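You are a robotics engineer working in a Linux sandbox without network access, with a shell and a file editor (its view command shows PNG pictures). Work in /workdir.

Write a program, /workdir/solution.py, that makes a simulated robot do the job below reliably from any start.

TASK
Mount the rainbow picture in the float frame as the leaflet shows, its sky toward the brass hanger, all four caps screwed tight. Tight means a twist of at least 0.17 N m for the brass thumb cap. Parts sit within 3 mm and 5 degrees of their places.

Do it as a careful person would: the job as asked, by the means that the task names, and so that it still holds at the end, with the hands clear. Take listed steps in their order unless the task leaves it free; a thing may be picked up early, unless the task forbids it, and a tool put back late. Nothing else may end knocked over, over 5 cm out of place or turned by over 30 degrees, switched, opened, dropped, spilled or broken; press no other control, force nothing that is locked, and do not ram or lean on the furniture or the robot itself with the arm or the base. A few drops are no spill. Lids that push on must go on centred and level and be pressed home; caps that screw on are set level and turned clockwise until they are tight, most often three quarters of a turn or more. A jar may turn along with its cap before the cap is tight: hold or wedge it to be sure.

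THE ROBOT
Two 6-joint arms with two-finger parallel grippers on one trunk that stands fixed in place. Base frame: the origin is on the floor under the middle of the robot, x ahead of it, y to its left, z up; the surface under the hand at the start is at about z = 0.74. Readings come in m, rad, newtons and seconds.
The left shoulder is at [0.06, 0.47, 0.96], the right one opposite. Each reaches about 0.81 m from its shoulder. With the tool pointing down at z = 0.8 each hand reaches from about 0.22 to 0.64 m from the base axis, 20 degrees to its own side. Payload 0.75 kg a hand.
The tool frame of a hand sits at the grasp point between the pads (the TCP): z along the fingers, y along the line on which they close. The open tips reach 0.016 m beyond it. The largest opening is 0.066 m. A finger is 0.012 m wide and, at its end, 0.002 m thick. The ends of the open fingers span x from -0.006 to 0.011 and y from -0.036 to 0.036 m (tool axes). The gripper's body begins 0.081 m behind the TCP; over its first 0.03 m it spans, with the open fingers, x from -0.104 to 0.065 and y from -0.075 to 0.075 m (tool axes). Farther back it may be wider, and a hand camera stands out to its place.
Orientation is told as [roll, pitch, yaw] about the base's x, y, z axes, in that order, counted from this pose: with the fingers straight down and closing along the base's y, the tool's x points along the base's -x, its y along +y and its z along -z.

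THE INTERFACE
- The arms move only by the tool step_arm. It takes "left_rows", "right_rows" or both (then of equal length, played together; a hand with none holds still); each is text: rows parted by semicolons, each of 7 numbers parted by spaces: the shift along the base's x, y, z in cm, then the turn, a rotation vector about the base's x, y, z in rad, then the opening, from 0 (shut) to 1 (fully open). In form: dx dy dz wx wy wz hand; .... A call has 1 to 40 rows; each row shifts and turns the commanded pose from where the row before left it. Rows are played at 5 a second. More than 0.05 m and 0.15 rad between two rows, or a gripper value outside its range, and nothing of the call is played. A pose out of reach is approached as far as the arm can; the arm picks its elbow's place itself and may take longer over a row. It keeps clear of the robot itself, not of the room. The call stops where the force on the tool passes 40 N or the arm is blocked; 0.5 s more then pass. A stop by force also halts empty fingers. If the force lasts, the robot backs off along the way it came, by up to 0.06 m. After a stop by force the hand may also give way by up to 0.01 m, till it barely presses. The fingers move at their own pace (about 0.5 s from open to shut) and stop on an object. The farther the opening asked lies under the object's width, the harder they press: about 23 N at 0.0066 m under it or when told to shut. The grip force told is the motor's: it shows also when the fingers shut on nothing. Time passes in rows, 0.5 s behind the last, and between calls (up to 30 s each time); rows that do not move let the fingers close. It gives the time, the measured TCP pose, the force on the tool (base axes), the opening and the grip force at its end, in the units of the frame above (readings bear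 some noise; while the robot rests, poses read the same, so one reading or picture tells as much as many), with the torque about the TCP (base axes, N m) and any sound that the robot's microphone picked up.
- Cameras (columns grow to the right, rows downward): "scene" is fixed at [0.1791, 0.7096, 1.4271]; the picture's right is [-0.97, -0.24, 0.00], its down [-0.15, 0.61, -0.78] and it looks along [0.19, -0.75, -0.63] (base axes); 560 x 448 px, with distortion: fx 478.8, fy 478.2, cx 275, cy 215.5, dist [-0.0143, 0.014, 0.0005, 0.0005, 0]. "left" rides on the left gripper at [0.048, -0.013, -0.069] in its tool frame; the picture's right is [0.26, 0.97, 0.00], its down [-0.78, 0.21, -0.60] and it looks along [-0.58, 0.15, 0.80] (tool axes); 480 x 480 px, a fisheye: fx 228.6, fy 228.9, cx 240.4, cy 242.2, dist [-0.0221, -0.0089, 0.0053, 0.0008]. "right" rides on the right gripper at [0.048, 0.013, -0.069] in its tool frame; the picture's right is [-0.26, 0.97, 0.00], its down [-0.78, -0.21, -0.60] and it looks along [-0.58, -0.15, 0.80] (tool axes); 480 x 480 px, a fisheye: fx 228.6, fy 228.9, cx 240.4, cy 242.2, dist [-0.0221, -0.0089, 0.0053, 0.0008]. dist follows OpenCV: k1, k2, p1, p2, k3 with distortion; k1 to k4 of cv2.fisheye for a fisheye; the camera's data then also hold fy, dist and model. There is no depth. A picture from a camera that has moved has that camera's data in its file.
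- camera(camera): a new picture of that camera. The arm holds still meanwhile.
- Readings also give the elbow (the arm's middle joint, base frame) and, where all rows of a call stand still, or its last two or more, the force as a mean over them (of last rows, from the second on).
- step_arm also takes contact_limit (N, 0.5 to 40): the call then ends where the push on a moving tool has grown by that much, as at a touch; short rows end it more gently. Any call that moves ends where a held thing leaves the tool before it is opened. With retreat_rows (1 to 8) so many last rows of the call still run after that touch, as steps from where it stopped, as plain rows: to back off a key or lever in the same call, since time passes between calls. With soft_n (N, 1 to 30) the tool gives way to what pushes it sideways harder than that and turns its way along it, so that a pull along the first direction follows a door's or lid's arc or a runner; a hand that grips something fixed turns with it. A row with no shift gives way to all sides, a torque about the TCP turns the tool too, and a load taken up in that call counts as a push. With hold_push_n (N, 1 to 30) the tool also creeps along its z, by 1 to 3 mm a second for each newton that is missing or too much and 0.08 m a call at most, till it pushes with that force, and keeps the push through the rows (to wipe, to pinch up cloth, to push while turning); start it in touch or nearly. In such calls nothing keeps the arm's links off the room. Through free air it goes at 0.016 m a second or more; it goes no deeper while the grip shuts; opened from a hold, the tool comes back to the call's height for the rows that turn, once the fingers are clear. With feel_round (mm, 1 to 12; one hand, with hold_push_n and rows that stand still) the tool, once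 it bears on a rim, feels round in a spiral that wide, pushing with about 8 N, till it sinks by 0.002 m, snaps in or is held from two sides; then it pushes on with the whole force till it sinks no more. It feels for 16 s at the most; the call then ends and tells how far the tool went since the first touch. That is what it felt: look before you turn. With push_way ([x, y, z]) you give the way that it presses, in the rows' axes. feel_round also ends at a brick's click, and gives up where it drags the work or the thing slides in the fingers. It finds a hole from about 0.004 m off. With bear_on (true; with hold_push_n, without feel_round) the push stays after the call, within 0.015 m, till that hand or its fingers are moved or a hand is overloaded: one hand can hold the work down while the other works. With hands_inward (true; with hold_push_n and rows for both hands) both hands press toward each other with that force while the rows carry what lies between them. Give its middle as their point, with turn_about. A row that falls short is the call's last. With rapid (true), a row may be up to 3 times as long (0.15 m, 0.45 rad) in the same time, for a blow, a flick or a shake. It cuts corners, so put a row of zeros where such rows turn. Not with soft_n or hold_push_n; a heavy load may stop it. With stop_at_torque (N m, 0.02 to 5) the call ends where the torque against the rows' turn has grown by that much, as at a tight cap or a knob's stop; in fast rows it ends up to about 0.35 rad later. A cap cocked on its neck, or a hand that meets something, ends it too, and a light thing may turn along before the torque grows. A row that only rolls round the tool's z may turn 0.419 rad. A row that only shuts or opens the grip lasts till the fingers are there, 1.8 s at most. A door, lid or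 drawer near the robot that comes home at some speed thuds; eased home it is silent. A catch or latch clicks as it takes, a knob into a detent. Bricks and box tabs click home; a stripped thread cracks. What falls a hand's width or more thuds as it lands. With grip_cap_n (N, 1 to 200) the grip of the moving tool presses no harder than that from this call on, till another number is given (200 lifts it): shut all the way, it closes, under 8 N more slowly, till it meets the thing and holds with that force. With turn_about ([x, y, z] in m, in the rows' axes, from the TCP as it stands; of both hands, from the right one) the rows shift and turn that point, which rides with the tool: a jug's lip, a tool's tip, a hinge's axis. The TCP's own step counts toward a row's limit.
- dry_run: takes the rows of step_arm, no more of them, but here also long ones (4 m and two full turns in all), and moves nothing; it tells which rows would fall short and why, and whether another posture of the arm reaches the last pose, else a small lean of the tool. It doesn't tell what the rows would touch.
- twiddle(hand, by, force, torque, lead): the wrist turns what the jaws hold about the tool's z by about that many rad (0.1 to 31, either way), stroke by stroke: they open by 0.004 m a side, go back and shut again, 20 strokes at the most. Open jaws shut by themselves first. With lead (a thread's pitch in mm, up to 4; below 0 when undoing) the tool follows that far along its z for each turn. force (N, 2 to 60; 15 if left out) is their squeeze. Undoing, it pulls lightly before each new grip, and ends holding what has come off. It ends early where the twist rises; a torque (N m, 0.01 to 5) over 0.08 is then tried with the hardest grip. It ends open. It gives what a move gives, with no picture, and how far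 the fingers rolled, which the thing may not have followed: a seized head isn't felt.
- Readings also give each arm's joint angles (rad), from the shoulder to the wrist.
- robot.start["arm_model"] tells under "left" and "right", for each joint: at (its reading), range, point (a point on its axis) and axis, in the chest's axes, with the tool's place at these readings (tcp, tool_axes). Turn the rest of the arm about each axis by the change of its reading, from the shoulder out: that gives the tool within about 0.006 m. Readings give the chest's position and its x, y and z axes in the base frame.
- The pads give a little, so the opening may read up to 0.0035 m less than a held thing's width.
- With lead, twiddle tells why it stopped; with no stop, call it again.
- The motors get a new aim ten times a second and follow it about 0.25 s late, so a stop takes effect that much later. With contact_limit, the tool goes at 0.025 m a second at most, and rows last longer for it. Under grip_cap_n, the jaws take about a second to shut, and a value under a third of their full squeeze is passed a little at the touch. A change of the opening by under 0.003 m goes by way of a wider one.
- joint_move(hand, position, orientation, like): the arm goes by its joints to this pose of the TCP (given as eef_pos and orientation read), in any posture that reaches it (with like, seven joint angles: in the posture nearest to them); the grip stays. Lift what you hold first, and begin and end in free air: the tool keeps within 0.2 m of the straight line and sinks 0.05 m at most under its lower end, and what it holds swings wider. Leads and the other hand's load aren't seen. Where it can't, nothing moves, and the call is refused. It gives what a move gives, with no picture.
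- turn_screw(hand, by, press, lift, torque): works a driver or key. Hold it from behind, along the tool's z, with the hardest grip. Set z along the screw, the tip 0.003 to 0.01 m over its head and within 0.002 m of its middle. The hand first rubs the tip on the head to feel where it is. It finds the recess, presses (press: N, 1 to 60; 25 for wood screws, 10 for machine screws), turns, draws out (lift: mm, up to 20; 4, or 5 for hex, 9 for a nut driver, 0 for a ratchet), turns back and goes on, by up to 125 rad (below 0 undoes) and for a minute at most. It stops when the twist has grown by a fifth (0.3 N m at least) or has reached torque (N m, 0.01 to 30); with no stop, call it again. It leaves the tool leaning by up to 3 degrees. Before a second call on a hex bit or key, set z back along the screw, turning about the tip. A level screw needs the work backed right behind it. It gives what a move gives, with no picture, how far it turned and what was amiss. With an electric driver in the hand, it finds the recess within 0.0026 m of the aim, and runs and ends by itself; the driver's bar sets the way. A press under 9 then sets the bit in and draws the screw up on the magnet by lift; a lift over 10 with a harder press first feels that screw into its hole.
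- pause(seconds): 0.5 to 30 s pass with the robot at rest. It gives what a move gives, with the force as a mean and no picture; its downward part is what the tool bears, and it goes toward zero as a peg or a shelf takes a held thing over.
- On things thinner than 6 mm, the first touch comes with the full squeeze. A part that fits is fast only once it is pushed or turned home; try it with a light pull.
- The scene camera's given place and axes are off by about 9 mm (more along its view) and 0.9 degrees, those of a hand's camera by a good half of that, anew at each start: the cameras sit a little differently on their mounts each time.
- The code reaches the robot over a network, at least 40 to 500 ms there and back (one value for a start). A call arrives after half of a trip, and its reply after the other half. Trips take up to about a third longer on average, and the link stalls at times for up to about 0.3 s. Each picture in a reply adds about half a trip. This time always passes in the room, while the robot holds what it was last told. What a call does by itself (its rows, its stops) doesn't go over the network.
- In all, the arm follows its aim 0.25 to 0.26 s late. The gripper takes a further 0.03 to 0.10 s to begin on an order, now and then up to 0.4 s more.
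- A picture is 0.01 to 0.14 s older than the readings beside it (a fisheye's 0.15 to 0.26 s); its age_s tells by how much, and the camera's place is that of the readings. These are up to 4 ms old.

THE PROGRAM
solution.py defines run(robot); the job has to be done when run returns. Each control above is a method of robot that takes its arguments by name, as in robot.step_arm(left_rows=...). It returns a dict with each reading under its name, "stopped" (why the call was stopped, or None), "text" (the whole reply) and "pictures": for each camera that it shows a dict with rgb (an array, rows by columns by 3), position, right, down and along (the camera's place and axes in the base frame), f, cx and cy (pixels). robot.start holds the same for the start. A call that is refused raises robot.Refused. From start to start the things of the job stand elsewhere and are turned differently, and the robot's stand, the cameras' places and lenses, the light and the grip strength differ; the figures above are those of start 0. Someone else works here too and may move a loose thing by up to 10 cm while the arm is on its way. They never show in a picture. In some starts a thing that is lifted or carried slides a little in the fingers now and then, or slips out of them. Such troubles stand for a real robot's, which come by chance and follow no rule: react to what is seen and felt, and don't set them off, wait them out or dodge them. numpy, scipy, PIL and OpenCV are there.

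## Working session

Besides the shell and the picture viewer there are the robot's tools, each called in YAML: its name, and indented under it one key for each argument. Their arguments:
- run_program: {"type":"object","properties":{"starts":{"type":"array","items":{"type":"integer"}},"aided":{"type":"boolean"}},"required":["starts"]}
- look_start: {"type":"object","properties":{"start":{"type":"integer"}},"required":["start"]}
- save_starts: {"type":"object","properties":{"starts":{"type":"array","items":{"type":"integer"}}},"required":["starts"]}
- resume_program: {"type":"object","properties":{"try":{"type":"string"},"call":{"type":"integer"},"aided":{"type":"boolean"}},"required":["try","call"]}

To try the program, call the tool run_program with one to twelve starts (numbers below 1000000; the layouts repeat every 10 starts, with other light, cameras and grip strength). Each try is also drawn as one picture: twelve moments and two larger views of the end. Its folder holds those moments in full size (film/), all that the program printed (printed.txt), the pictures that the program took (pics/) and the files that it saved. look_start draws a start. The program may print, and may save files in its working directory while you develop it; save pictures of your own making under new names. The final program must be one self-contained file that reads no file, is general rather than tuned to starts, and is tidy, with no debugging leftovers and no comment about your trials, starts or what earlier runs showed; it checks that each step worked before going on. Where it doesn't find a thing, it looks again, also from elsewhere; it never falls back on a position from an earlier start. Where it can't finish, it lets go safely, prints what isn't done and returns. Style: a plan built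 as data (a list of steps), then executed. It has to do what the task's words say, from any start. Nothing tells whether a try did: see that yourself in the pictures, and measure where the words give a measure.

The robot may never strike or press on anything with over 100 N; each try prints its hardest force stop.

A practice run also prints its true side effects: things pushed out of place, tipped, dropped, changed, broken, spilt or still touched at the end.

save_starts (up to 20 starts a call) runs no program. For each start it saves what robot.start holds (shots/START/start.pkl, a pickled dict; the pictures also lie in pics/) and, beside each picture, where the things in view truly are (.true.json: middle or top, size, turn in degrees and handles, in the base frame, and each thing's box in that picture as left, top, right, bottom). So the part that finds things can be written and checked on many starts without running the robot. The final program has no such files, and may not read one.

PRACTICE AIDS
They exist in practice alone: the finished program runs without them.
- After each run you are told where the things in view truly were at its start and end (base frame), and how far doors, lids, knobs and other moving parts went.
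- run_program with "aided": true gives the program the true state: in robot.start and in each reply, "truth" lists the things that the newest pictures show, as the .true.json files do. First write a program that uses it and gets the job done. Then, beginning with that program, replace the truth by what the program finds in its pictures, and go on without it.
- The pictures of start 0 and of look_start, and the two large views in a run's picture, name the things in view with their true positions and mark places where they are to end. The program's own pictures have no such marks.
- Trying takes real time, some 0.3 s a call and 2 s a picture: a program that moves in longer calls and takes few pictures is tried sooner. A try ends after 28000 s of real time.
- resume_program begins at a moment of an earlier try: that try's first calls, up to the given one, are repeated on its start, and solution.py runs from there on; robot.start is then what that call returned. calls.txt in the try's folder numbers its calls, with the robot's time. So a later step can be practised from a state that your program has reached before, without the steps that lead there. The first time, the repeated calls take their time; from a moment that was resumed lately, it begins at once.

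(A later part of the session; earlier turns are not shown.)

```bash
cd /workdir && cat src/50_rig.py src/60_find.py src/62_parts.py
```

```text
# ---------------------------------------------------------------- moving and looking

FAST, SLOW, CREEP = 0.036, 0.014, 0.005
ROW_TURN = 0.115
TRAVEL_HEIGHT = 0.095
PARKED = np.array([0.3, -0.15, 1.95, 0.0, 1.35, 0.0])
CLEAR_SIGHT = unit(np.array([-0.2, 0.0, 1.0]))


class Trouble(Exception):
    """A step did not work out."""


def aim_axes(yaw, lean=0.0):
    """Tool axes: jaws level and across yaw; with lean above 0 the tips point along yaw, camera below."""
    return turn(Z * yaw) @ turn(-Y * lean) @ DOWN


def aloft(T):
    """The tool pose, raised till the whole hand clears everything on the board."""
    return shifted(T, Z * max(0.0, TRAVEL_HEIGHT - carry(T, hand_points(FULL_WIDTH))[:, 2].min()))


def eased(length):
    """Shares of a way, one a row, for a way that takes this many rows at full pace."""
    full = int(np.ceil(length - 0.2))
    paces = np.array([1.0] if length < 0.5 else [0.6] + [1.0] * (full - 1) + [0.45, 0.15])
    return np.cumsum(paces) / paces.sum()


def paced(arm, path, pace):
    """A joint path from the arm's aim on, cut anew into rows of at most this pace."""
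    path = np.vstack([arm.aim, *path])
    poses = [forward(arm.hand, q) for q in path]
    steps = np.array([gap(a, b) for a, b in zip(poses, poses[1:])])
    lengths = np.max([np.linalg.norm(steps[:, :3], axis=1) / pace, np.abs(np.diff(path, axis=0)).max(1) / 0.16,
                      np.linalg.norm(steps[:, 3:], axis=1) / min(ROW_TURN, pace * 8)], axis=0)
    ends = np.r_[0, np.cumsum(lengths + 1e-9)]
    return np.column_stack([np.interp(eased(ends[-1]) * ends[-1], ends, joint) for joint in path.T])


def straight(arm, goals, start=None):
    """The joint path that leads straight through these tool poses."""
    path = [arm.aim if start is None else start]
    for here, goal in zip([arm.tool(path[0]), *goals], goals):
        step = gap(here, goal)
        count = 1 + int(max(np.linalg.norm(step[:3]) / 0.012, np.linalg.norm(step[3:]) / 0.08))
        for share in np.arange(1, count + 1) / count:
            path.append(arm.joints(nudged(here, step * share), path[-1]))
            if path[-1] is None:
                raise Trouble("a pose is out of reach")
    return path[1:]


class Rig:
    """The robot, and what it knows of the kit."""

    def __init__(self, robot):
        self.robot, self.kit, self.surveys = robot, Kit(), itertools.count()
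        self.arms = [Arm(hand) for hand in HANDS]
        self.note(robot.start)
        for arm in self.arms:
            arm.aim = arm.reading

    def other(self, arm):
        return self.arms[arm is self.arms[0]]

    def note(self, reply):
        for arm in self.arms:
            arm.read(reply)
        return reply

    def play(self, paths, openings=None, **options):
        """Plays joint paths together. Returns False where the robot stopped on the way."""
        count = max(map(len, paths.values()))
        paths = {arm: np.pad(path, ((0, count - len(path)), (0, 0)), "edge") for arm, path in paths.items()}
        openings = {arm: np.broadcast_to(arm.opening if openings is None else openings, count) for arm in paths}
        for part in np.array_split(np.arange(count), -(-count // 40)):
            rows = {f"{arm.hand}_rows": arm.rows(path[part], openings[arm][part]) for arm, path in paths.items()}
            reply = self.note(self.robot.step_arm(**rows, **options))
            if reply["stopped"] or "out of reach" in reply["text"]:
                for arm in paths:
                    arm.aim, arm.drift = arm.reading, np.zeros(6)
                return False
        return True

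    def move(self, arm, *goals, pace=SLOW, opening=None, **options):
        return self.play({arm: paced(arm, straight(arm, goals), pace)}, opening, **options)

    def grip(self, arm, opening):
        return self.play({arm: [arm.aim]}, opening)

    def travel(self, arm, goal, opening=None):
        """Goes to a pose in free air: up, over everything on the board by the joints, and down."""
        path = straight(arm, [aloft(arm.T)])
        end = arm.joints(aloft(goal))
        if end is None:
            raise Trouble("a pose is out of reach")
        over = [aloft(arm.tool(q)) for q in np.linspace(path[-1], end, 25)[1:]]
        path = paced(arm, path + straight(arm, [*over, goal], path[-1]), FAST)
        risen = np.maximum.accumulate([arm.tool(q)[2, 3] > TRAVEL_HEIGHT - 0.01 for q in path])
        if not self.play({arm: path}, None if opening is None else np.where(risen, opening, arm.opening)):
            raise Trouble(f"the {arm.hand} arm was held up on its way")
        arm.settle(arm.reading)

    def park(self, arm):
        if np.abs(arm.aim - PARKED).max() > 0.1:
            self.travel(arm, arm.tool(PARKED))

    def clear_way(self, arm):
        self.park(self.other(arm))

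    def nearest(self, point):
        return min(self.arms, key=lambda arm: np.linalg.norm(point - arm.root))

    def vantage(self, arm, point, distance, twist=0.0, lean=0.0, slant=0.0):
        """A pose for a picture of the point, leaning away from the shoulder as far as the reach needs."""
        radial = bearing(point - arm.root)
        for tilt in np.arange(lean, 1.4, 0.08):
            axes = turn(np.cross(heading(radial), Z) * tilt) @ aim_axes(radial + twist, slant)
            T = aloft(pose(point - axes @ (arm.mount()[:3, 3] + CLEAR_SIGHT * distance), axes))
            if arm.room(T) > 0.05 and trespass(carry(T, hand_points(FULL_WIDTH))).max() < 0.015:
                return T
        raise Trouble("a place cannot be looked at")

    def frame_view(self, arm, picture):
        """Gives a new picture its expected pose and masks the robot in it."""
        view = View(picture)
        q = backward(arm.hand, view.T @ inverse(MOUNTS[arm.hand]), arm.reading)
        view.joints = arm.reading if q is None else q
        if not arm.mount_known:
            arm.calibrate_mount(view)
        view.T = arm.mount()
        for solid in finger_solids(arm.width):
            view.cover(solid, 3)
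        view.free[int(view.project([-0.02, 0.0, -0.06])[1]):] = False
        view.T = arm.tool(view.joints) @ view.T
        for solid in self.other(arm).solids():
            view.cover(solid, 3)
        return view

    def locate(self, arm, view, screens=()):
        """Places the view by the kit's edges; what lies loose on the board may have slid a little."""
        expected, slopes, doubt = arm.predict(view.joints)
        view.T, view.slack = expected, np.linalg.cholesky(doubt)
        loose = {thing: thing.T for thing in self.kit.landmarks()[1:]}
        for thing in loose:
            thing.slack = sliding(thing.play, 5 * thing.play)
        rough = np.sqrt(doubt.diagonal()[3:].max()) > 0.008
        shaken = max(thing.play for thing in loose) > 0.002
        search = ((40, 12, 5, 3), 300) if rough else ((24, 10, 5, 3), 100) if shaken else ((12, 5, 3), 30)
        view.fit = fit = Fit([view], self.kit.landmarks(), [*self.kit.screens(), *screens], *search)
        view.placed = fit.support(view) > 0.25
        if view.placed:
            arm.learn(slopes, doubt, gap(expected, view.T), fit.spread(view))
        else:
            view.T = expected
        for thing, T in loose.items():
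            if view.placed and fit.support(thing) > 0.4:
                thing.play = np.hypot(Slab.play, np.sqrt(fit.spread(thing)[:3, :3].max()))
            else:
                thing.T = T
        for mover in (view, *loose):
            mover.slack = slack()
        view.tool = view.T @ inverse(arm.mount())
        return view

    def peek(self, arm, screens=()):
        """A new, placed picture from this hand."""
        picture = self.robot.camera(camera=arm.hand)["pictures"][arm.hand]
        return self.locate(arm, self.frame_view(arm, picture), screens)

    def look(self, arm, screens=()):
        """The same for a hand in free air, which learns from it where it has come to rest."""
        view = self.peek(arm, screens)
        seen = arm.joints(view.tool, arm.reading)
        arm.settle(arm.reading if seen is None else seen)
        return view

    def look_at(self, arm, point, distance, *posture):
        self.travel(arm, self.vantage(arm, point, distance, *posture), FULL_WIDTH)
        return self.look(arm)


# ---------------------------------------------------------------- finding things

# What each hand looks at on its own side: x, y, the camera's distance, its twist and its lean.
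SURVEY = ((-0.1, 0.16, 0.26, -0.7, -0.1), (0.15, 0.04, 0.22, -0.4, 0.2), (0.13, 0.18, 0.2, 0.3, 0.15),
          (0.12, 0.35, 0.2, 1.2, 0.0), (-0.08, 0.38, 0.19, -0.9, -0.2), (-0.12, 0.27, 0.21, 0.4, 0.0))
# Where a hand goes when it does not see the frame: its first joint, and its roll.
LOOKOUTS = ((0.7, 0.6), (0.3, 0.0), (1.0, 1.2), (0.6, -0.6))
WRIST_ERROR = 0.1


def frame_guesses(view):
    """Kit poses, in the view's axes, at which a dark rectangle lies on something light."""
    across = np.linspace(-0.7, 0.7, 4)
    inside = np.array([(x, y, 0) for x in across for y in across]) * BACK_HALF
    around = [normal * (BACK_HALF + 0.032) + along * BACK_HALF * share
              for normal, along in ((X, Y), (-X, Y), (Y, X), (-Y, X)) for share in across]
    places = np.array(list(itertools.product(np.arange(0.25, 0.7, 0.012), np.arange(-0.35, 0.35, 0.012), [0.0])))
    guesses = []
    for yaw in np.linspace(-0.6, 0.6, 11):
        pixels = view.project(places[:, None] + np.vstack([inside, around]) @ turn(Z * yaw).T + Z * BACK_TOP)
        light = np.ma.masked_array(np.log(view.colours(pixels)[..., 1] + 12), ~view.shows(pixels))
        inner, sides = light[:, :16], light[:, 16:].reshape(-1, 4, 4).mean(2)
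        contrast = (sides - inner.mean(1)[:, None]).filled(0.25).clip(max=1.0)
        scores = (contrast.mean(1) + contrast.min(1) - inner.std(1)).filled(-9) - 0.3 * abs(yaw)
        guesses += [(scores[k], places[k], yaw) for k in np.argsort(-scores)[:40]]
    distinct = []
    for _, place, yaw in sorted(guesses, key=lambda guess: -guess[0]):
        if len(distinct) < 4 and all(np.linalg.norm(place - T[:3, 3]) > 0.04 for T in distinct):
            distinct.append(pose(place, turn(Z * yaw)))
    return distinct


def spot_frame(rig, arm, picture):
    """How well the board and the frame show in this picture, and the kit's pose in base axes."""
    view, kit = rig.frame_view(arm, picture), rig.kit
    camera, results = view.T, []
    for guess in frame_guesses(view):
        view.T, view.slack = inverse(guess) @ camera, slack(0.012, 0.05)
        kit.back.T, kit.back.slack = pose(), sliding(0.004, 0.02)
        fit = Fit([view], [kit.board, kit.back], [kit.back], (36, 12, 5, 3), 200)
        yaw = gap(view.T, camera)[5]
        level = turn(Z * (yaw - np.clip(yaw, -WRIST_ERROR, WRIST_ERROR)))
        place = (camera[:3, 3] - level @ view.place) * (1, 1, 0)
        shown = min(fit.tally(thing)[0] / (fit.tally(thing)[1] + 30) for thing in (kit.board, kit.back))
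        results.append((shown, pose(place + Z * TABLE_HEIGHT, level)))
    kit.back.T = pose()
    return max(results, key=lambda result: result[0])


def find_frame(rig):
    """Sets up the kit's axes from the first pictures, or from further ones."""
    results = [spot_frame(rig, arm, rig.robot.start["pictures"][arm.hand]) for arm in rig.arms]
    for (swing, roll), arm in itertools.product(LOOKOUTS, rig.arms):
        if max(shown for shown, _ in results) > 0.4:
            break
        rig.clear_way(arm)
        rig.travel(arm, arm.tool(np.array([swing, 0.1, 1.5, 0.0, 1.45, roll])))
        results.append(spot_frame(rig, arm, rig.robot.camera(camera=arm.hand)["pictures"][arm.hand]))
    shown, place = max(results, key=lambda result: result[0])
    if shown < 0.3:
        raise Trouble("the frame was not found")
    rig.kit.back.play = 0.004
    for arm in rig.arms:
        arm.base = inverse(place)
    spot_plates(rig.kit, [rig.locate(arm, rig.frame_view(arm, rig.robot.start["pictures"][arm.hand])) for arm in rig.arms])


def fit_plate(kit, plate, views, guesses, doubt):
    """Sets the plate to the best fit near one of the guesses. Returns how well it shows there."""
    results = []
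    for guess in guesses:
        plate.T, plate.slack = guess, doubt
        found, sought = Fit(views, [plate], kit.screens(), (28, 10, 5, 3), 100).tally(plate)
        results.append((found / (sought + 15), plate.T))
    shown, plate.T = max(results, key=lambda result: result[0])
    plate.slack = slack()
    return shown


def spot_plates(kit, views):
    """Looks on the rests for the plates that are not known yet."""
    for kind in (Panel, Pane):
        if kind not in kit.known:
            plate = kind(pose())
            if fit_plate(kit, plate, views, [rests.T for rests in kit.rests], sliding(0.01, 0.05)) > 0.45:
                plate.play = 0.002
                kit.known[kind] = plate
                kit.plates.append(plate)


def survey(rig):
    """Pictures of the whole work place; each survey looks from elsewhere."""
    views, variant = [], next(rig.surveys)
    for arm in rig.arms:
        rig.clear_way(arm)
        side = SIDE[arm.hand]
        for x, y, distance, twist, lean in SURVEY:
            point = np.array([x, -side * y, BOARD_TOP]) + heading(2.4 * variant) * 0.04 * (variant > 0)
            with contextlib.suppress(Trouble):
                views.append(rig.look_at(arm, point, distance, side * twist * (-1) ** variant, lean))
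                spot_plates(rig.kit, views[-1:])
    return [view for view in views if view.placed]


CELL = 0.0015
WORK_PLACE = np.array([[-0.2, -0.51], [0.28, 0.51]])


def open_to(kit, view, points):
    """Which of the points this view shows."""
    shown = view.shows(view.project(points))
    for screen in kit.screens():
        shown[shown] = ~screen.hides(view.place, points[shown])
    return shown


def spot_scores(kit, views, points):
    """For a level grid of points, how much the views show a small ring or a lone busy patch round each."""
    edges = busy = weight = np.zeros(points.shape[:2])
    for view in views:
        sight = view.place - points
        distance = np.linalg.norm(sight, axis=2)
        steepness = sight[..., 2] / distance
        share = open_to(kit, view, points) * (steepness > 0.45) * (0.2 * steepness / distance) ** 2
        seen = grain(view.colours(view.project(points)), 0.04)
        edges, busy, weight = edges + share * seen, busy + share * np.abs(seen), weight + share
    steps = np.arange(-16, 17) * CELL
    offsets = steps + 1j * steps[:, None]
    band = lambda radius, width=CELL: np.exp(-0.5 * ((np.abs(offsets) - radius) / width) ** 2)
    mean = lambda field, kernel: sum(cv2.filter2D(np.float32(part(field) / (weight + 0.05)), -1, part(kernel))
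                                     for part in (np.real, np.imag)) / np.abs(kernel).sum()
    rings = [mean(edges, ring * np.exp(2j * np.angle(offsets)))
             for ring in (band(HOLE_RADIUS) + band(Spacer.radius), band(Cap.radius - Cap.chamfer / 2))]
    disc = 1.0 * (np.abs(offsets) < Cap.radius)
    return np.max(rings, axis=0) + mean(busy, disc) - mean(busy, band(0.02, 0.002))


def likely_spots(kit, views, area, count):
    """The places in the area that most look as if a small part were there."""
    grid = np.dstack(np.meshgrid(*(np.arange(*span, CELL) for span in area.T), 0.0))
    score = np.max([spot_scores(kit, views, grid + Z * height) for height in (0.012, 0.024, 0.045)], axis=0)
    peaks = (score == ndimage.maximum_filter(score, 19)) & (score > 0.25)
    return grid[peaks][np.argsort(-score[peaks])[:count]]


def likeness(kit, views, part, shifts=np.zeros((1, 3))):
    """From 0 to 1, for each shift of the part: how well the edges in the views run along its outline."""
    agreement = []
    for view in views:
        _, points, _, normals = visible_marks(view, part, kit.screens())
        pixels = np.rint(view.project(points[:, None] + shifts)).astype(int).clip(0, min(view.free.shape) - 1)
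        agreement.append((view.grain[pixels[..., 1], pixels[..., 0]] * (normals @ (1, -1j))[:, None] ** 2).real)
    agreement = np.vstack(agreement)
    return agreement.sum(0) / (len(agreement) + 8)


def colours_at(kit, views, points):
    """The logs of the colours that the views show at the points."""
    return np.log(8 + np.vstack([view.colours(view.project(points[None]))[0][open_to(kit, view, points)] for view in views]))


def refit(kit, views, part, reach):
    """Slides the part, by up to reach, to where it shows best. Returns how well that is, from 0 to 1."""
    steps = np.linspace(-reach, reach, 21)
    shifts = np.array([(x, y, 0) for x in steps for y in steps])
    scores = likeness(kit, views, part, shifts) - 0.05 * (shifts ** 2).sum(1) / reach ** 2
    part.T, part.slack = shifted(part.T, shifts[scores.argmax()]), sliding(0.001, 0.12 * part.lying)
    fit = Fit(views, [part], kit.screens(), (3, 2))
    part.slack = slack()
    return (fit.support(part) + likeness(kit, views, part)[0]) / 2


def plausible(kit, views, part):
    """Whether the part has the right colour, rests on something and is inside nothing."""
    inner = part.place + 0.6 * (part.skin() - part.place)
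    warmth = colours_at(kit, views, inner) @ WARM
    foot = part.place[2] - (part.radius if part.lying else part.height / 2)
    return (len(warmth) > 0 and (np.quantile(warmth, 0.7) > 0.74) == isinstance(part, Cap)
            and abs(kit.floor(part.place) - foot) < 0.001 and kit.clearance(part.skin()).min() > -0.002)


def examine(kit, views, spot, kinds):
    """The standing or lying part that best explains what the views show at the spot, or None."""
    spot = spot * (1, 1, 0)
    top = spot + Z * (kit.floor(spot) + 0.014)
    views = [view for view in views if open_to(kit, view, top[None])[0]]
    views = sorted(views, key=lambda view: np.linalg.norm((view.place - top) * (1.5, 1.5, 1)))[:3]
    floors = {kit.floor(spot + heading(angle) * 0.012) for angle in np.arange(4) * np.pi / 2}
    best = None
    for yaw in (None, *np.arange(8) * np.pi / 8) if views else ():
        for kind, floor in itertools.product(kinds, floors):
            part = kind(pose(spot + Z * (floor + kind.height / 2)) if yaw is None else
                        pose(spot + Z * (floor + kind.radius), turn(Z * yaw) @ turn(Y * np.pi / 2)))
            part.shown = refit(kit, views, part, 0.012) - 0.15 * (floor > BOARD_TOP)
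            if (best is None or part.shown > best.shown) and plausible(kit, views, part):
                best = part
        if best and best.shown > 0.62:
            break
    return best


def hollowness(kit, views, part, end):
    """How much darker than its rim the middle of one end face is, in each view that faces it."""
    face = Z * end * part.height / 2
    points = carry(part.T, np.vstack([face, ring_marks(face, 0.0075, 8)[:, :3]]))
    facing = [view for view in views if unit(view.place - part.place) @ part.axis * end > 0.35 and open_to(kit, view, points).all()]
    lights = [colours_at(kit, [view], points) @ LIGHT for view in facing]
    return [np.quantile(light[1:], 0.3) - light[0] for light in lights]


def inspect(rig, guess):
    """Looks at a guessed part from several sides. Returns the part that is there, or None."""
    kit, arm, views = rig.kit, rig.nearest(guess.place), []
    rig.clear_way(arm)
    endwise = bearing(guess.axis) - bearing(guess.place - arm.root) if guess.lying else np.pi / 2
    for twist in sorted(sorted(wrap(endwise + np.arange(4) * np.pi / 2), key=abs)[:3]):
        with contextlib.suppress(Trouble):
            views.append(rig.look_at(arm, guess.place, 0.15, twist, 0.0, 0.4))
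    views = [view for view in views if view.placed] or views
    part = examine(kit, views, guess.place, [type(guess)])
    if part is None or part.shown < 0.42:
        return None
    if sum(end * (depth - 0.2) for end in (1, -1) for depth in hollowness(kit, views, part, end)) > 0:
        part.T = part.T @ UPEND
    return part


def collect(rig, views, area=WORK_PLACE):
    """Adds the parts that the views show in the area to the kit; unclear ones get a closer look."""
    kit = rig.kit
    new = lambda point: all(np.linalg.norm((point - part.place)[:2]) > 0.017 for part in kit.parts)
    guesses = [examine(kit, views, spot, kit.missing()) for spot in likely_spots(kit, views, area, 30) if new(spot)]
    for guess in sorted(filter(None, guesses), key=lambda guess: -guess.shown):
        if guess.shown > 0.3 and type(guess) in kit.missing() and new(guess.place):
            part = guess if guess.shown > 0.64 and isinstance(guess, Spacer) and not guess.lying else inspect(rig, guess)
            if part and new(part.place):
                kit.parts.append(part)


def take_stock(rig, needed=None):
    """Looks, each time from elsewhere, till everything is found, or else a thing of the needed kind."""
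    kit = rig.kit
    at_hand = lambda: any(type(thing) is needed for thing in kit.parts + kit.plates)
    for _ in range(4):
        if at_hand() or len(kit.known) == 2 and not kit.missing():
            break
        collect(rig, survey(rig))
    if needed and not at_hand():
        raise Trouble(f"no {needed.name} was found")


def search_near(rig, point):
    """Looks for a part that has gone from this point, first round about and then everywhere."""
    arm = rig.nearest(point)
    rig.clear_way(arm)
    point = np.r_[np.clip(point[:2], *WORK_PLACE * 0.8), BOARD_TOP]
    views = [rig.look_at(arm, point, 0.24, twist) for twist in (-1.3, 0.0, 1.3)]
    collect(rig, views, np.clip(point[:2] + [[-0.15], [0.15]], *WORK_PLACE))
    take_stock(rig)
```

```bash
cd /workdir && cat src/70_small.py src/80_screw.py src/90_plan.py
```

```text
# ---------------------------------------------------------------- moving spacers and caps

SPINS = [pose(axes=turn(Z * angle)) for angle in np.arange(36) * np.pi / 18]
LEANS = sorted(np.arange(-25, 26) * np.pi / 32, key=abs)
ON_ITS_SIDE = pose(axes=turn(Y * np.pi / 2))
DETOUR_COST = 3.0
Transfer = collections.namedtuple("Transfer", "cost arm part hold start goal")


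def strain(rig, arm, T, opening, but=(), limit=np.inf):
    """How awkward this pose of a hand is; infinite over the limit, out of reach, or where it would touch something."""
    lean = np.arccos(np.clip(-T[2, 2], -1, 1))
    if lean > 1.25 or lean ** 2 >= limit or np.linalg.norm(carry(T, -Z * HAND_LENGTH) - arm.root) > UPPER_ARM + FOREARM:
        return np.inf
    room = arm.room(T)
    cost = lean ** 2 + 3 * max(0.0, 0.22 - room)
    if room < 0.02 or cost >= limit or arm.room(aloft(T)) < -0.03:
        return np.inf
    points = carry(T, hand_points(opening))
    margins = np.interp(hand_points(opening)[:, 2], (-0.05, TIP), (0.006, 0.001))
    spare = (np.minimum(rig.kit.clearance(points, but), arm.stand_clearance(points)) / margins).min()
    return cost + 0.5 * max(0.0, 2.5 - spare) + 50 * trespass(points).max() if spare > 1 else np.inf


def grasp(kind, lean):
    """A part's pose in the jaws of a hand that leans so far from its axis; the tips stay off the floor."""
    tilt = abs(wrap(4 * lean) / 4)
    beyond = (kind.height / 2 - 0.0035 - 0.005 * np.sin(tilt)) / np.cos(tilt)
    return pose([0.0018, 0.0, TIP - beyond], aim_axes(0.0, lean).T)


def clear_opening(kind):
    return 2 * kind.radius + 0.014


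def stances(part, skew):
    """The part's poses with a level y axis, along which jaws may close; they may turn a lying one by skew."""
    if part.lying:
        poses = [pose(part.place, turn(Z * (bearing(part.axis) + skew))) @ ON_ITS_SIDE @ spin for spin in SPINS[::18]]
    else:
        poses = [pose(part.place, np.eye(3) if part.axis[2] > 0 else DOWN) @ spin for spin in SPINS]
    return poses + [T @ UPEND for T in poses if isinstance(part, Spacer)]


def easiest(rig, arm, part, hold, poses, limit=np.inf):
    """The least strain of holding the part so in one of the poses, and that pose."""
    best = np.inf, poses[0]
    for T in poses:
        cost = strain(rig, arm, T @ inverse(hold), clear_opening(part), [part], min(limit, best[0]))
        if cost < best[0] - 0.02:
            best = cost, T
    return best


def ways_to_take(rig, part):
    """The ways that a hand can take the part, the easiest first.

    Shallow grips, skew grips and those that bring the camera low cost extra.
    """
    variants = [(0.0, 0.0, 0.0)] + ([(0.7, 0.0, -0.35), (0.7, 0.0, 0.35)] if part.lying else [(0.7, 0.003, 0.0)])
    ways = []
    for arm, lean, (extra, shallow, skew) in itertools.product(rig.arms, LEANS, variants):
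        hold = grasp(part, lean) @ pose(-Z * shallow)
        cost, start = easiest(rig, arm, part, hold, stances(part, skew))
        if cost < np.inf:
            ways.append(Transfer(cost + extra + 3 * max(0.0, np.sin(lean)) ** 2, arm, part, hold, start, None))
    return sorted(ways, key=lambda way: way.cost)


def best_transfer(rig, ways, goals):
    """The easiest of the ways to take a part that also brings it to one of the goal poses."""
    best = Transfer(np.inf, *[None] * 5)
    for way in itertools.takewhile(lambda way: way.cost < best.cost, ways):
        cost, goal = easiest(rig, way.arm, way.part, way.hold, goals, best.cost - way.cost)
        if way.cost + cost < best.cost:
            best = way._replace(cost=way.cost + cost, goal=goal)
    return best


def stud_goals(kit, kind, index):
    return [pose(kit.back.stud(index, STUD_TOP + kind.height / 2 - kind.entry)) @ spin for spin in SPINS]


def free_spots(rig, part):
    """Places on the board with room round them, the nearest to both arms first."""
    kit = rig.kit
    grid = np.array(list(itertools.product(np.linspace(-0.125, 0.125, 11), np.linspace(-0.36, 0.36, 25), [BOARD_TOP])))
    spots = carry(kit.board.T, grid)
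    room = np.min([thing.distance(spots + Z * 0.015) for thing in kit.obstacles() if thing not in (part, kit.board)], axis=0)
    spots = [spot for spot in spots[room > 0.038] if not in_the_way(rig, Cap(pose(spot + Z * Cap.radius)))]
    return sorted(spots, key=lambda spot: max(np.linalg.norm(spot - arm.root) for arm in rig.arms))


def resting_goals(part, spots, lying=False):
    posture, rise = (ON_ITS_SIDE, part.radius) if lying else (pose(), part.height / 2)
    return [pose(spot + Z * rise) @ spin @ posture for spot in spots for spin in SPINS]


def lose(rig, arm, part, point, reason):
    """Gives a part up, finds it anew, and ends the attempt."""
    arm.load = None
    rig.kit.parts = [other for other in rig.kit.parts if other is not part]
    rig.grip(arm, clear_opening(part))
    search_near(rig, point)
    raise Trouble(f"a {part.name} {reason}")


def holding(arm, part):
    return abs(arm.width + 0.001 - 2 * part.radius) < 0.003


def pick(rig, transfer):
    """Closes in on the part picture by picture, and takes it."""
    kit, arm, part = rig.kit, transfer.arm, transfer.part
    grip = inverse(part.T) @ transfer.start @ inverse(transfer.hold)
    over = lambda height: shifted(part.T, Z * height) @ grip
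    rig.clear_way(arm)
    rig.travel(arm, over(0.06), clear_opening(part))
    for height in (0.028, 0.0, 0.0, 0.0, 0.0):
        view, before = rig.look(arm), part.T
        steep = unit(view.place - part.place)[2] > 0.55
        if refit(kit, [view], part, 0.005 if height else 0.0025) < (0.25 if steep else 0.12):
            lose(rig, arm, part, part.place, "was no longer in its place")
        part.T = part.T if steep else before
        if np.linalg.norm(gap(view.tool, over(0.0))[:3]) < 0.0016:
            break
        rig.move(arm, over(height))
    else:
        view = rig.look(arm)
    rig.grip(arm, 0.0)
    if not holding(arm, part):
        lose(rig, arm, part, part.place, "was not caught")
    kit.parts.remove(part)
    arm.load = part
    arm.hold = part.caught = pose((inverse(view.tool) @ part.T)[:3, 3] * (1, 0, 1), transfer.hold[:3, :3])


def watch_load(rig, arm, look):
    """Takes a picture and finds how the part sits in the jaws, where it may have slid."""
    part = arm.load
    if not holding(arm, part):
        lose(rig, arm, part, arm.T[:3, 3], "slipped out of the hand")
    view, results = look(arm), []
    in_tool = np.kron(np.eye(2), view.tool[:3, :3])
    for shift, spin, search in ((0.001, 0.015, ((5, 3, 2), 0)), (0.003, 0.15, ((14, 4, 2), 150))):
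        part.T, part.slack = view.tool @ part.caught, in_tool @ slack((shift, 0.0004, shift), (0, spin, 0))
        results.append((Fit([view], [part], (), *search).support(part), inverse(view.tool) @ part.T))
    (firm, arm.hold), (slid, hold) = results
    if slid > firm + 0.12:
        arm.hold = part.caught = hold
    part.T, part.slack = view.tool @ arm.hold, slack()


def steer(rig, arm, goal, tolerance):
    """Brings the held part to the pose that goal() gives."""
    for _ in range(5):
        rig.move(arm, goal() @ inverse(arm.hold))
        watch_load(rig, arm, rig.look)
        if np.linalg.norm(gap(arm.load.T, goal())[:2]) < tolerance:
            return


def bring(rig, arm, goal):
    """Carries the held part to a little above the goal."""
    rig.clear_way(arm)
    rig.travel(arm, shifted(goal, Z * 0.025) @ inverse(arm.hold))
    watch_load(rig, arm, rig.look)


def release(rig, arm, goal):
    """Lets the part go, rises, and checks that it has stayed at the goal."""
    part, arm.load = arm.load, None
    rig.grip(arm, clear_opening(part))
    rig.move(arm, aloft(arm.T), pace=FAST)
    view = rig.look(arm)
    part.T = goal()
    if refit(rig.kit, [view], part, 0.003) < 0.4:
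        view = rig.look_at(arm, part.place, 0.14, 0.0, 0.0, 0.3)
        part.T = goal()
        if refit(rig.kit, [view], part, 0.003) < 0.33:
            lose(rig, arm, part, part.place, "did not stay where it was put")


def set_down(rig, arm, goal):
    part = arm.load
    bring(rig, arm, goal)
    steer(rig, arm, lambda: shifted(goal, Z * 0.006), 0.004)
    rig.move(arm, shifted(goal, -Z * 0.001) @ inverse(arm.hold), pace=CREEP)
    release(rig, arm, lambda: goal)
    rig.kit.parts.append(part)


def put_aside(rig, part):
    """Moves a part to where both hands reach it, upright if that can be done in one go."""
    spots, ways = free_spots(rig, part), ways_to_take(rig, part)
    upright, lying = (best_transfer(rig, ways, resting_goals(part, spots[:9:3], posture)) for posture in (False, True))
    transfer = upright if upright.cost < lying.cost + DETOUR_COST else lying
    if transfer.cost == np.inf:
        raise Trouble(f"a {part.name} cannot be reached")
    pick(rig, transfer)
    set_down(rig, transfer.arm, transfer.goal)


def slip_on(rig, arm, index, axes):
    """Lowers the held part over a stud. Returns whether it has gone on."""
    part, back = arm.load, rig.kit.back
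    touch = STUD_TOP + part.height / 2
    for attempt in range(7):
        aside = heading(2.4 * attempt) * 0.0012 * (attempt > 1)
        at = lambda height: pose(back.stud(index, height) + aside, axes)
        steer(rig, arm, lambda: at(touch + 0.004), 0.0009)
        rig.move(arm, at(touch - part.entry) @ inverse(arm.hold), pace=CREEP)
        watch_load(rig, arm, rig.peek)
        if part.place[2] < touch - 0.5 * part.entry:
            return True
        rig.move(arm, shifted(arm.T, Z * (part.entry + 0.005)), pace=CREEP)
    return False


def choose_transfer(rig, kind, index):
    """Shares the loose parts out among the studs still bare; this stud's part is brought nearer if need be."""
    kit = rig.kit
    for _ in range(4):
        parts = [part for part in kit.parts if isinstance(part, kind)]
        studs = range(index, len(STUDS))[:len(parts)]
        takes = [ways_to_take(rig, part) for part in parts]
        table = [[best_transfer(rig, ways, stud_goals(kit, kind, stud)) for stud in studs] for ways in takes]
        costs = np.minimum([[transfer.cost for transfer in row] for row in table],
                           [[DETOUR_COST + (ways[0].cost if ways else 99)] for ways in takes])
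        chosen, *_ = min(itertools.permutations(range(len(parts)), len(studs)),
                         key=lambda order: sum(costs[row, column] for column, row in enumerate(order)))
        if table[chosen][0].cost < np.inf:
            return table[chosen][0]
        put_aside(rig, parts[chosen])
    raise Trouble(f"no {kind.name} can be brought to the stud")


def mount_part(rig, kind, index):
    """Puts a spacer or a cap on a stud."""
    kit = rig.kit
    take_stock(rig, kind)
    transfer = choose_transfer(rig, kind, index)
    arm, part, axes = transfer.arm, transfer.part, transfer.goal[:3, :3]
    pick(rig, transfer)
    bring(rig, arm, transfer.goal)
    if not slip_on(rig, arm, index, axes):
        raise Trouble(f"the {kind.name} would not go on its stud")
    depths = np.arange(0.004, part.place[2] - kind.rest - 0.001, 0.002)
    lower = [shifted(arm.T, -Z * depth) for depth in depths]
    lower = list(itertools.takewhile(lambda T: strain(rig, arm, T, clear_opening(part)) < np.inf, lower))
    if lower:
        rig.move(arm, lower[-1], pace=CREEP)
    release(rig, arm, lambda: pose(kit.back.stud(index, kind.rest)))
    part.T = pose(kit.back.stud(index, kind.rest))
    kit.back.mount(part)


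# ---------------------------------------------------------------- screwing the caps

SCREW_OPENING = 0.042


def screwing_pose(centre, yaw, lean):
    return pose(centre, turn(Z * yaw)) @ inverse(shifted(grasp(Cap, lean), -X * 0.0012))


def best_stroke(rig, cap):
    """The arm, its lean, and the first and last yaw of the best clockwise stroke on this cap."""
    options = []
    for arm, lean in itertools.product(rig.arms, (0.0, 0.2, 0.35, 0.5, 0.65, 0.8)):
        radial, centre = bearing(cap.place - arm.root), np.r_[cap.place[:2], Cap.seat]

        def free(swing):
            T = screwing_pose(centre, radial + swing, lean)
            return arm.room(T) > 0.12 and strain(rig, arm, T, SCREW_OPENING, [cap]) < np.inf

        ends = [max([0, *itertools.takewhile(free, way * np.arange(0.0, 2.8, 0.1))], key=abs) for way in (1, -1)]
        options.append(((ends[0] - ends[1]) * (1 - 0.7 * lean), arm, lean, radial + ends[0], radial + ends[1]))
    worth, *stroke = max(options, key=lambda option: option[0])
    if worth < 0.2:
        raise Trouble("a cap is out of reach")
    return stroke


def cap_on(kit, index):
    caps = [thing for thing in kit.obstacles() if isinstance(thing, Cap) and thing in kit.back.mounted]
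    return min(caps, key=lambda cap: np.linalg.norm(cap.place - kit.back.stud(index)))


# ---------------------------------------------------------------- the plan

CORNERS = ("top left", "top right", "bottom left", "bottom right")
PLAN = [
    ("find the frame", find_frame),
    ("find the parts", take_stock),
    ("make room for the picture", make_room, Panel),
    ("mount the picture", mount_plate, Panel),
    *((f"put on the {corner} spacer", mount_part, Spacer, index) for index, corner in enumerate(CORNERS)),
    ("make room for the pane", make_room, Pane),
    ("mount the pane", mount_plate, Pane),
    *((f"put on the {corner} cap", mount_part, Cap, index) for index, corner in enumerate(CORNERS)),
]
ATTEMPTS = 4


def let_go(rig):
    """Puts down whatever is held, and lifts the hands clear."""
    for arm in sorted(rig.arms, key=lambda arm: arm.load is None):
        with contextlib.suppress(Trouble, rig.robot.Refused):
            if isinstance(arm.load, Plate):
                lay_back(rig, arm)
            elif arm.load:
                goals = resting_goals(arm.load, free_spots(rig, arm.load)[:24:4])
                set_down(rig, arm, easiest(rig, arm, arm.load, arm.hold, goals)[1])
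            rig.grip(arm, max(arm.opening, SCREW_OPENING))
            rig.park(arm)


def perform(rig, name, action, *arguments):
    """Tries one step of the plan a few times. Returns whether it worked."""
    for _ in range(ATTEMPTS):
        try:
            action(rig, *arguments)
            return True
        except (Trouble, rig.robot.Refused) as trouble:
            print(f"While trying to {name}: {trouble}.")
            let_go(rig)
    return False


def run(robot):
    rig = Rig(robot)
    left = list(itertools.dropwhile(lambda step: perform(rig, *step), PLAN))
    let_go(rig)
    print("Not done: " + "; ".join(step[0] for step in left) if left else "The picture is mounted.")
```

```bash
cd /workdir && cat src/75_plates.py dev/e4.py dev/harness.py
```

```text
# ---------------------------------------------------------------- mounting the plates
# A plate is pinched at one edge. Its far holes go on first, over a finger of the other hand, which
# keeps it from wedging; then it is let down level.

PINCH_DEPTH, FORK_OPENING, REST_SPAN = 0.022, 0.031, 0.146
CARRY_TILT, HOOK_TILT = 0.21, 0.245


def edge_of(T, arm):
    """The middle of a plate's lower edge on this arm's side, with x pointing into the plate."""
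    inward = Y * SIDE[arm.hand]
    return T @ pose(-inward * PLATE_HALF, turn(Z * bearing(inward)))


def fork(arm, T, inset, rise, pitch, opening, depth=0.0):
    """A tool pose and an opening: the lower pad reaches by depth past a point near the edge of a plate at T."""
    along, _, up = turn(Y * pitch).T
    across = Y * SIDE[arm.hand]
    place = X * inset + Z * rise + along * (depth - TIP) + up * opening / 2 - across * 0.001
    return edge_of(T, arm) @ pose(place, np.column_stack([across, np.cross(along, across), along])), opening


def follow(rig, arm, stages):
    """Plays one row for each pair of a tool pose and an opening."""
    path = [straight(arm, [T])[-1] for T, _ in stages]
    rig.play({arm: path}, [opening for _, opening in stages])


def lifting_stages(arm, T):
    """Beside the plate's edge, round it, and up about the far rest till the jaws can shut."""
    inward = np.linspace((-0.008, -0.01, 0.7, FORK_OPENING, 0.0), (0.0, -0.003, 0.62, FORK_OPENING, PINCH_DEPTH), 6)
    upward = [(REST_SPAN * (1 - np.cos(angle)), REST_SPAN * np.sin(angle), pitch, opening, PINCH_DEPTH)
              for angle, pitch, opening in np.linspace((0.0, 0.62, FORK_OPENING), (0.175, 0.38, 0.012), 10)]
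    return [fork(arm, T, *stage) for stage in (*inward, *upward)]


def ledge(arm, back):
    return fork(arm, back.T, 0.01, 0.04, 0.6, FULL_WIDTH)


def parting_stages(arm, back, plate, opening):
    """Down to the plate's seat and out from under its edge."""
    rise = min(plate.seat + 0.0043, 0.036)
    return [fork(arm, back.T, inset, rise, 0.8, opening) for inset in (0.007, -0.006)]


def holder_of(rig, plate):
    return rig.arms[int(plate.place[1] < rig.kit.back.place[1])]


def in_the_way(rig, part, plates=None):
    """Whether a small part stands on a plate, or where a hand has to go to mount it."""
    for plate in plates or rig.kit.plates:
        stages = lifting_stages(holder_of(rig, plate), plate.T)[::5]
        stages += [parting_stages(arm, rig.kit.back, plate, FULL_WIDTH)[-1] for arm in rig.arms]
        if plate.spans(part.place) or min(part.distance(carry(T, hand_points(w))).min() for T, w in stages) < 0.007:
            return True
    return False


def cut_off(rig, part, kind):
    """Whether this kind of plate, once it is mounted, would keep the hands from the part."""
    easiest_way = lambda: min((way.cost for way in ways_to_take(rig, part)), default=np.inf)
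    now = easiest_way()
    rig.kit.reserved = [kind(shifted(rig.kit.back.T, Z * height)) for height in np.arange(BACK_TOP, kind.stack, 0.008)]
    later = easiest_way()
    rig.kit.reserved = []
    return later > now + 1


def make_room(rig, kind):
    take_stock(rig, kind)
    for part in list(rig.kit.parts):
        if in_the_way(rig, part, [rig.kit.known[kind]]) or cut_off(rig, part, kind):
            put_aside(rig, part)


def approach(rig, arm, goal, opening):
    """Takes an empty hand down to the pose that goal() gives, by its own pictures."""
    rig.travel(arm, shifted(goal(), Z * 0.06), opening)
    view = rig.look(arm)
    for height in (0.025, 0.0, 0.0, 0.0):
        rig.move(arm, shifted(goal(), Z * height))
        view = rig.look(arm)
        if np.linalg.norm(gap(view.tool, goal())[:3]) < 0.002:
            break


def gripping(arm):
    return abs(arm.width - PLATE_THICK) < 0.002


def lift_plate(rig, arm, plate):
    approach(rig, arm, lambda: lifting_stages(arm, plate.T)[0][0], FORK_OPENING)
    plate.laid = plate.T
    follow(rig, arm, lifting_stages(arm, plate.T))
    rig.grip(arm, 0.0)
    rig.kit.plates.remove(plate)
    arm.load, arm.hold = plate, inverse(fork(arm, pose(), 0.0, 0.0, 0.0, PLATE_THICK, PINCH_DEPTH - 0.003)[0])
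    if not gripping(arm):
        raise Trouble(f"the {plate.name} was not caught")
    rig.move(arm, *(fork(arm, plate.laid, *stage, CARRY_TILT, PLATE_THICK, PINCH_DEPTH)[0] for stage in ((0.02, 0.06), (0.03, 0.095))))


def lay_back(rig, arm):
    """Returns the held plate to its rests."""
    plate, stages = arm.load, lifting_stages(arm, arm.load.laid)[::-1]
    rig.move(arm, shifted(arm.T, Z * 0.04), fork(arm, plate.laid, 0.02, 0.08, CARRY_TILT, PLATE_THICK, PINCH_DEPTH)[0])
    rig.move(arm, shifted(stages[0][0], Z * 0.02), pace=CREEP)
    follow(rig, arm, stages)
    plate.T, plate.play, arm.load = plate.laid, 0.005, None
    rig.kit.plates.append(plate)


def watch_plate(rig, holder, slip):
    """Finds the held plate in the other hand's picture; it may have slid in the jaws by about slip."""
    plate, tool = holder.load, holder.actual
    expected = tool @ holder.hold
    plate.T = expected
    view = rig.peek(rig.other(holder), [plate])
    doubt = np.kron(np.eye(2), expected[:3, :3]) @ slack((slip, slip, 0.002), (3 * slip + 0.008, 0.015, 8 * slip))
    doubt[:3] += np.cross(doubt[3:].T, expected[:3, 3] - tool[:3, 3]).T
    if fit_plate(rig.kit, plate, [view], [expected], doubt) > 0.4:
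        holder.hold = inverse(tool) @ plate.T
    elif slip < 0.01:
        watch_plate(rig, holder, 0.012)
    else:
        raise Trouble(f"the held {plate.name} was not seen")


def hook_on(rig, holder):
    """Sets the plate's far holes over their studs. Returns whether both have gone on."""
    plate, back = holder.load, rig.kit.back
    far = Y * SIDE[holder.hand] * STUDS[0, 1]
    holes = far + np.outer((1, -1), X * STUDS[0])
    misses = lambda: back.local(carry(plate.T, holes)) - holes - Z * STUD_TOP

    def at(height, tilt=CARRY_TILT):
        hinge = pose(far + Z * (STUD_TOP + height), turn(np.cross(Z, unit(far)) * tilt))
        return back.T @ hinge @ pose(-far) @ inverse(holder.hold)

    rig.move(holder, shifted(at(0.02), -0.3 * far), pace=0.02)
    for step, height in enumerate((0.008, 0.004, 0.004, 0.004, 0.004, 0.004, None)):
        if not gripping(holder):
            raise Trouble(f"the {plate.name} slipped out of the hand")
        holder.settle(holder.reading)
        watch_plate(rig, holder, 0.002 if step else 0.005)
        if height is None or step > 1 and np.abs(misses()[:, :2]).max() < 0.001:
            break
        rig.move(holder, at(height), pace=CREEP)
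    rig.move(holder, at(-0.008, HOOK_TILT), pace=CREEP)
    watch_plate(rig, holder, 0.003)
    return misses()[:, 2].max() < -0.003


def let_down(rig, holder):
    """Opens the jaws and lowers the near edge on one finger. Takes it again if the near holes miss."""
    plate, back = holder.load, rig.kit.back
    rim = edge_of(plate.T, holder)[:3, 3]
    inset, _, rise = carry(inverse(edge_of(back.T, holder)), rim)
    depth = TIP - carry(inverse(holder.actual), rim)[2]
    stages = np.linspace((inset, rise, HOOK_TILT - 0.06, 0.008, depth), (0.0, 0.048, 0.6, FORK_OPENING, 0.013), 16)
    stages = [fork(holder, back.T, *stage) for stage in stages]
    follow(rig, holder, stages)
    plate.T = shifted(back.T, Z * 0.05)
    views = [rig.peek(arm, [plate]) for arm in rig.arms]
    fit_plate(rig.kit, plate, views, [plate.T], slack((0.0015, 0.0015, 0.004), (0.04, 0.02, 0.01)))
    if edge_of(plate.T, holder)[2, 3] < STUD_TOP - 0.003:
        return True
    follow(rig, holder, stages[::-1])
    rig.grip(holder, 0.0)
    return False


def mount_plate(rig, kind):
    kit, plate = rig.kit, rig.kit.known[kind]
    holder = holder_of(rig, plate)
    helper = rig.other(holder)
    rig.clear_way(helper)
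    approach(rig, helper, lambda: ledge(helper, kit.back)[0], FULL_WIDTH)
    lift_plate(rig, holder, plate)
    for _ in range(5):
        if hook_on(rig, holder) and let_down(rig, holder):
            break
        rig.move(holder, shifted(holder.T, Z * 0.022), pace=CREEP)
    else:
        raise Trouble(f"the {plate.name} would not go on the studs")
    holder.load = None
    for stage in range(2):
        goals = {arm: parting_stages(arm, kit.back, plate, arm.opening)[stage][0] for arm in rig.arms}
        rig.play({arm: paced(arm, straight(arm, [goal]), CREEP) for arm, goal in goals.items()})
    rig.play({arm: paced(arm, straight(arm, [shifted(arm.T, Z * 0.08 - Y * SIDE[arm.hand] * 0.01)]), SLOW) for arm in rig.arms})
    plate.T, kit.back.play = shifted(kit.back.T, Z * plate.seat), 0.003
    views = [rig.look(arm, [plate]) for arm in rig.arms]
    seat = shifted(kit.back.T, Z * plate.seat)
    if fit_plate(kit, plate, views, [seat], sliding(0.001, 0.008)) < 0.4:
        raise Trouble(f"the {plate.name} does not lie in its place")
    kit.back.mount(plate)
def screw_test(rig,index):
    kit=rig.kit; cap=cap_on(kit,index); total=0; still=0; force=(200,10,15,200)[index]
    def rel():
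        c=min(R.things('cap'),key=lambda t:np.linalg.norm(t[0]-cap.place)); return np.radians(c[1]-R.things('back')[0][1])
    for n in range(40):
        arm,lean,y0,y1=best_stroke(rig,cap); z=max(Cap.seat,Cap.rest-total/2/np.pi*.001)
        centre=lambda:kit.back.stud(index,z)
        if n==0 or (arm,lean)!=last: rig.clear_way(arm); approach(rig,arm,lambda:screwing_pose(centre(),y0,lean),SCREW_OPENING)
        else: rig.move(arm,*[screwing_pose(c,y,lean) for y in np.linspace(yaw,y0,14)],pace=FAST)
        last=arm,lean
        for k in range(3):
            kit.back.play=.003; v=rig.look(arm); cap.T=pose(centre()); s=refit(kit,[v],cap,.003); e=gap(screwing_pose(centre(),y0,lean),v.tool)
            R.say(' at',lean,y0-y1,e*1e3,'cap-stud',(cap.place-centre())[:2]*1e3,'back',kit.back.place[:2]*1e3,np.degrees(bearing(kit.back.T[:3,0])))
            if np.linalg.norm(e[:3])<.002: break
            rig.move(arm,screwing_pose(centre(),y0,lean))
        rig.play({arm:[arm.aim]},0.0,grip_cap_n=force); c=centre()-Z*.001; yaw=y0; R.say(' shut',arm.width*1e3,R.last[arm.hand+'_grasp_force'],arm.torque*100)
        while yaw>y1+.05 and still<2:
            d=min(yaw-y1,max(.25,min(2.8,25-total))); r0=rel()
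            ok=rig.move(arm,*[screwing_pose(c,y,lean) for y in np.linspace(yaw,yaw-d,10)[1:]],pace=FAST if d>.3 else .008,stop_at_torque=.6); yaw-=d; got=wrap(r0-rel()); total+=got
            R.say('  turn',d,got,'tot',total,'F',arm.force,'M',arm.torque*100,'w',arm.width*1e3,R.tell('cap',cap.place),R.tell('back'))
            still=still+1 if got<.2*d and total>20 else 0
        rig.grip(arm,SCREW_OPENING)
        if still>=2: break
    rig.play({arm:[arm.aim]},SCREW_OPENING,grip_cap_n=200); rig.move(arm,aloft(arm.T)); kit.back.play=.01; rig.look(arm)
    if R.things('back'):
        c,y,_=R.things('back')[0]; A=turn(Z*np.radians(y+90)); kit.back.T=pose(c*(1,1,0)-A@X*.012,A); kit.back.play=.003; rig.look(arm)
PLAN[-4:]=[s for i,st in enumerate(PLAN[-4:]) for s in (st,('screw',screw_test,i))]

# ======== dev harness
import pickle, time, traceback
class Rec:
    def __init__(s,robot):
        s.r=robot; s.start=robot.start; s.Refused=robot.Refused; s.log=[('start',{},{})]; s.truth=robot.start.get('truth') or []; s.out=open('out.txt','w'); s.t=0; s.views=[]; s.depth=0
        b=[t for t in s.truth if 'board' in t['name']]
        s.O=np.array(b[0]['centre'])*(1,1,0)+(.01,0,.74) if b else None
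    def __getattr__(s,n):
        def f(**k):
            r=getattr(s.r,n)(**k); s.log.append((n,k,{a:b for a,b in r.items() if a not in('pictures','text','arm_model')})); s.t=r.get('time',s.t)
            if n!='camera': s.last=r
            if r.get('truth'): s.truth=r['truth']
            ex={a:b for a,b in r.items() if a not in('stopped','text','time','truth','pictures','taken','arm_model','stops so far') and not a.startswith(('left_','right_','chest','left joints','right joints')) and 'mean' not in a}
            if r.get('stopped') or ex: s.say('!!',n,r.get('stopped'),ex)
            return r
        return f
    def say(s,*a):
        f=lambda x:'%.2f'%x if isinstance(x,(float,np.floating)) else '['+' '.join('%.1f'%v for v in x.ravel())+']' if isinstance(x,np.ndarray) else x
        print(len(s.log)-1,' '*s.depth,*map(f,a),file=s.out,flush=True)
    def things(s,name): return [(np.array(t['centre'])-s.O,t['yaw'],t['tilt']) for t in s.truth if name in t['name']]
    def tell(s,name,near=None):
        T=s.things({'picture':'gem','pane':'acrylic'}.get(name,name))
        if near is not None: T=sorted(T,key=lambda t:np.linalg.norm(t[0]-near))[:1]
        return ' '.join('T(%.0f %.0f %.0f y%.0f t%.0f)'%(*t[0]*1e3-(12*(name=='back'),0,0),t[1],t[2]) for t in T)
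    def save(s): pickle.dump(dict(log=s.log,views=s.views,O=s.O),open('log.pkl','wb'))
def hook(owner,name,after=None,before=None):
    d=globals() if owner is None else None; f=d[name] if d else getattr(owner,name)
    def g(*a,**k):
        if before: before(*a,**k)
        r=f(*a,**k)
        if after: after(r,*a,**k)
        return r
    if d: d[name]=g
    else: setattr(owner,name,g)
def desc(p): return 'None' if p is None else '%s%s(%.0f %.0f %.0f)%s'%(p.name,'L%.0f'%np.degrees(bearing(p.axis)) if p.lying else 'U'*int(p.axis[2]<0),*p.place*1e3,'%.2f'%p.shown if hasattr(p,'shown') else '')
def trace(R):
    import sys
    caller=lambda:sys._getframe(3).f_code.co_name
    def loc(v,rig,arm,view,screens=()):
        R.view=v; R.views.append(dict(n=len(R.log)-1,hand=arm.hand,T=v.T,tool=v.tool,sup=v.fit.support(v),back=rig.kit.back.T,width=arm.width,free=np.packbits(v.free),act=arm.actual,aim=arm.T))
        if not v.placed or v.fit.support(rig.kit.back)<.4 and v.fit.tally(rig.kit.back)[1]>30: R.say('weak view',arm.hand,v.fit.support(v),[np.int32(v.fit.tally(b)).tolist() for b in rig.kit.landmarks()])
    hook(Rig,'locate',loc)
    hook(None,'perform',before=lambda rig,name,*a:R.say('==',name,'t=%.0f'%R.t,rig.kit.back.place[:2]*1e3,np.degrees(bearing(rig.kit.back.T[:3,0])),R.tell('back')))
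    hook(None,'collect',lambda r,rig,*a:R.say('parts',*map(desc,rig.kit.parts)))
    hook(None,'inspect',lambda r,rig,g:R.say('inspect',desc(g),'->',desc(r),R.tell(g.name,g.place)))
    hook(None,'hollowness',lambda r,k,v,p,e:r and p.name=='cap' and R.say(' hollow',e,np.array(r)*10))
    hook(None,'refit',lambda r,k,v,p,reach:caller()!='examine' and R.say(' refit',caller(),r,p.place*1e3,R.tell(p.name,p.place),'sup',v[0].fit.support(v[0])))
    hook(None,'pick',lambda r,rig,t:R.say(' caught',t.arm.width*1e3,(t.arm.hold-t.hold)[:3,3]*1e3),lambda rig,t:R.say('pick',desc(t.part),t.arm.hand,'cost',t.cost,'lean %.0f'%np.degrees(np.arctan2(-t.hold[0,2],-t.hold[2,2]))))
    fits=[]
    hook(Fit,'__init__',lambda r,s,*a,**k:(fits.append(s),len(fits)>3 and fits.pop(0)))
    hook(None,'watch_load',lambda r,rig,arm,look:R.say(' load',caller(),*[f.support(arm.load) for f in fits[-2:]],gap(arm.load.caught,arm.hold)[[0,1,2,4]]*1e3,'at',arm.load.place*1e3,R.tell(arm.load.name,arm.load.place),'sup',R.view.fit.support(R.view),'F',arm.force))
    hook(None,'fit_plate',lambda r,k,p,*a:(caller()!='spot_plates' or r>.45) and R.say(' plate',caller(),r,(p.place+.002*Z)*1e3,np.degrees(turn_vector(p.T[:3,:3])),R.tell(p.name),R.tell('back')))
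    hook(None,'approach',lambda r,rig,arm,goal,o:R.say(' approach',arm.hand,gap(goal(),R.view.tool)*1e3))
    hook(None,'lift_plate',lambda r,rig,arm,p:R.say(' lifted',arm.width*1e3,R.tell(p.name)))
    for n in('hook_on','let_down','slip_on'): hook(None,n,lambda r,*a,n=n:R.say(n,r))
    hook(None,'lose',before=lambda rig,arm,p,pt,why:R.say('LOST',desc(p),why,arm.width*1e3,R.tell(p.name,pt)))
    hook(Trouble,'__init__',before=lambda s,*a:R.say('TROUBLE',*a))
    for f in globals().get('TRACERS',[]): f(R)
run0=run
def run(robot):
    global R
    R=Rec(robot); trace(R)
    try: run0(R)
    except Exception: R.say(traceback.format_exc()); raise
    finally: R.say('end t=%.0f'%R.t); R.save()
```

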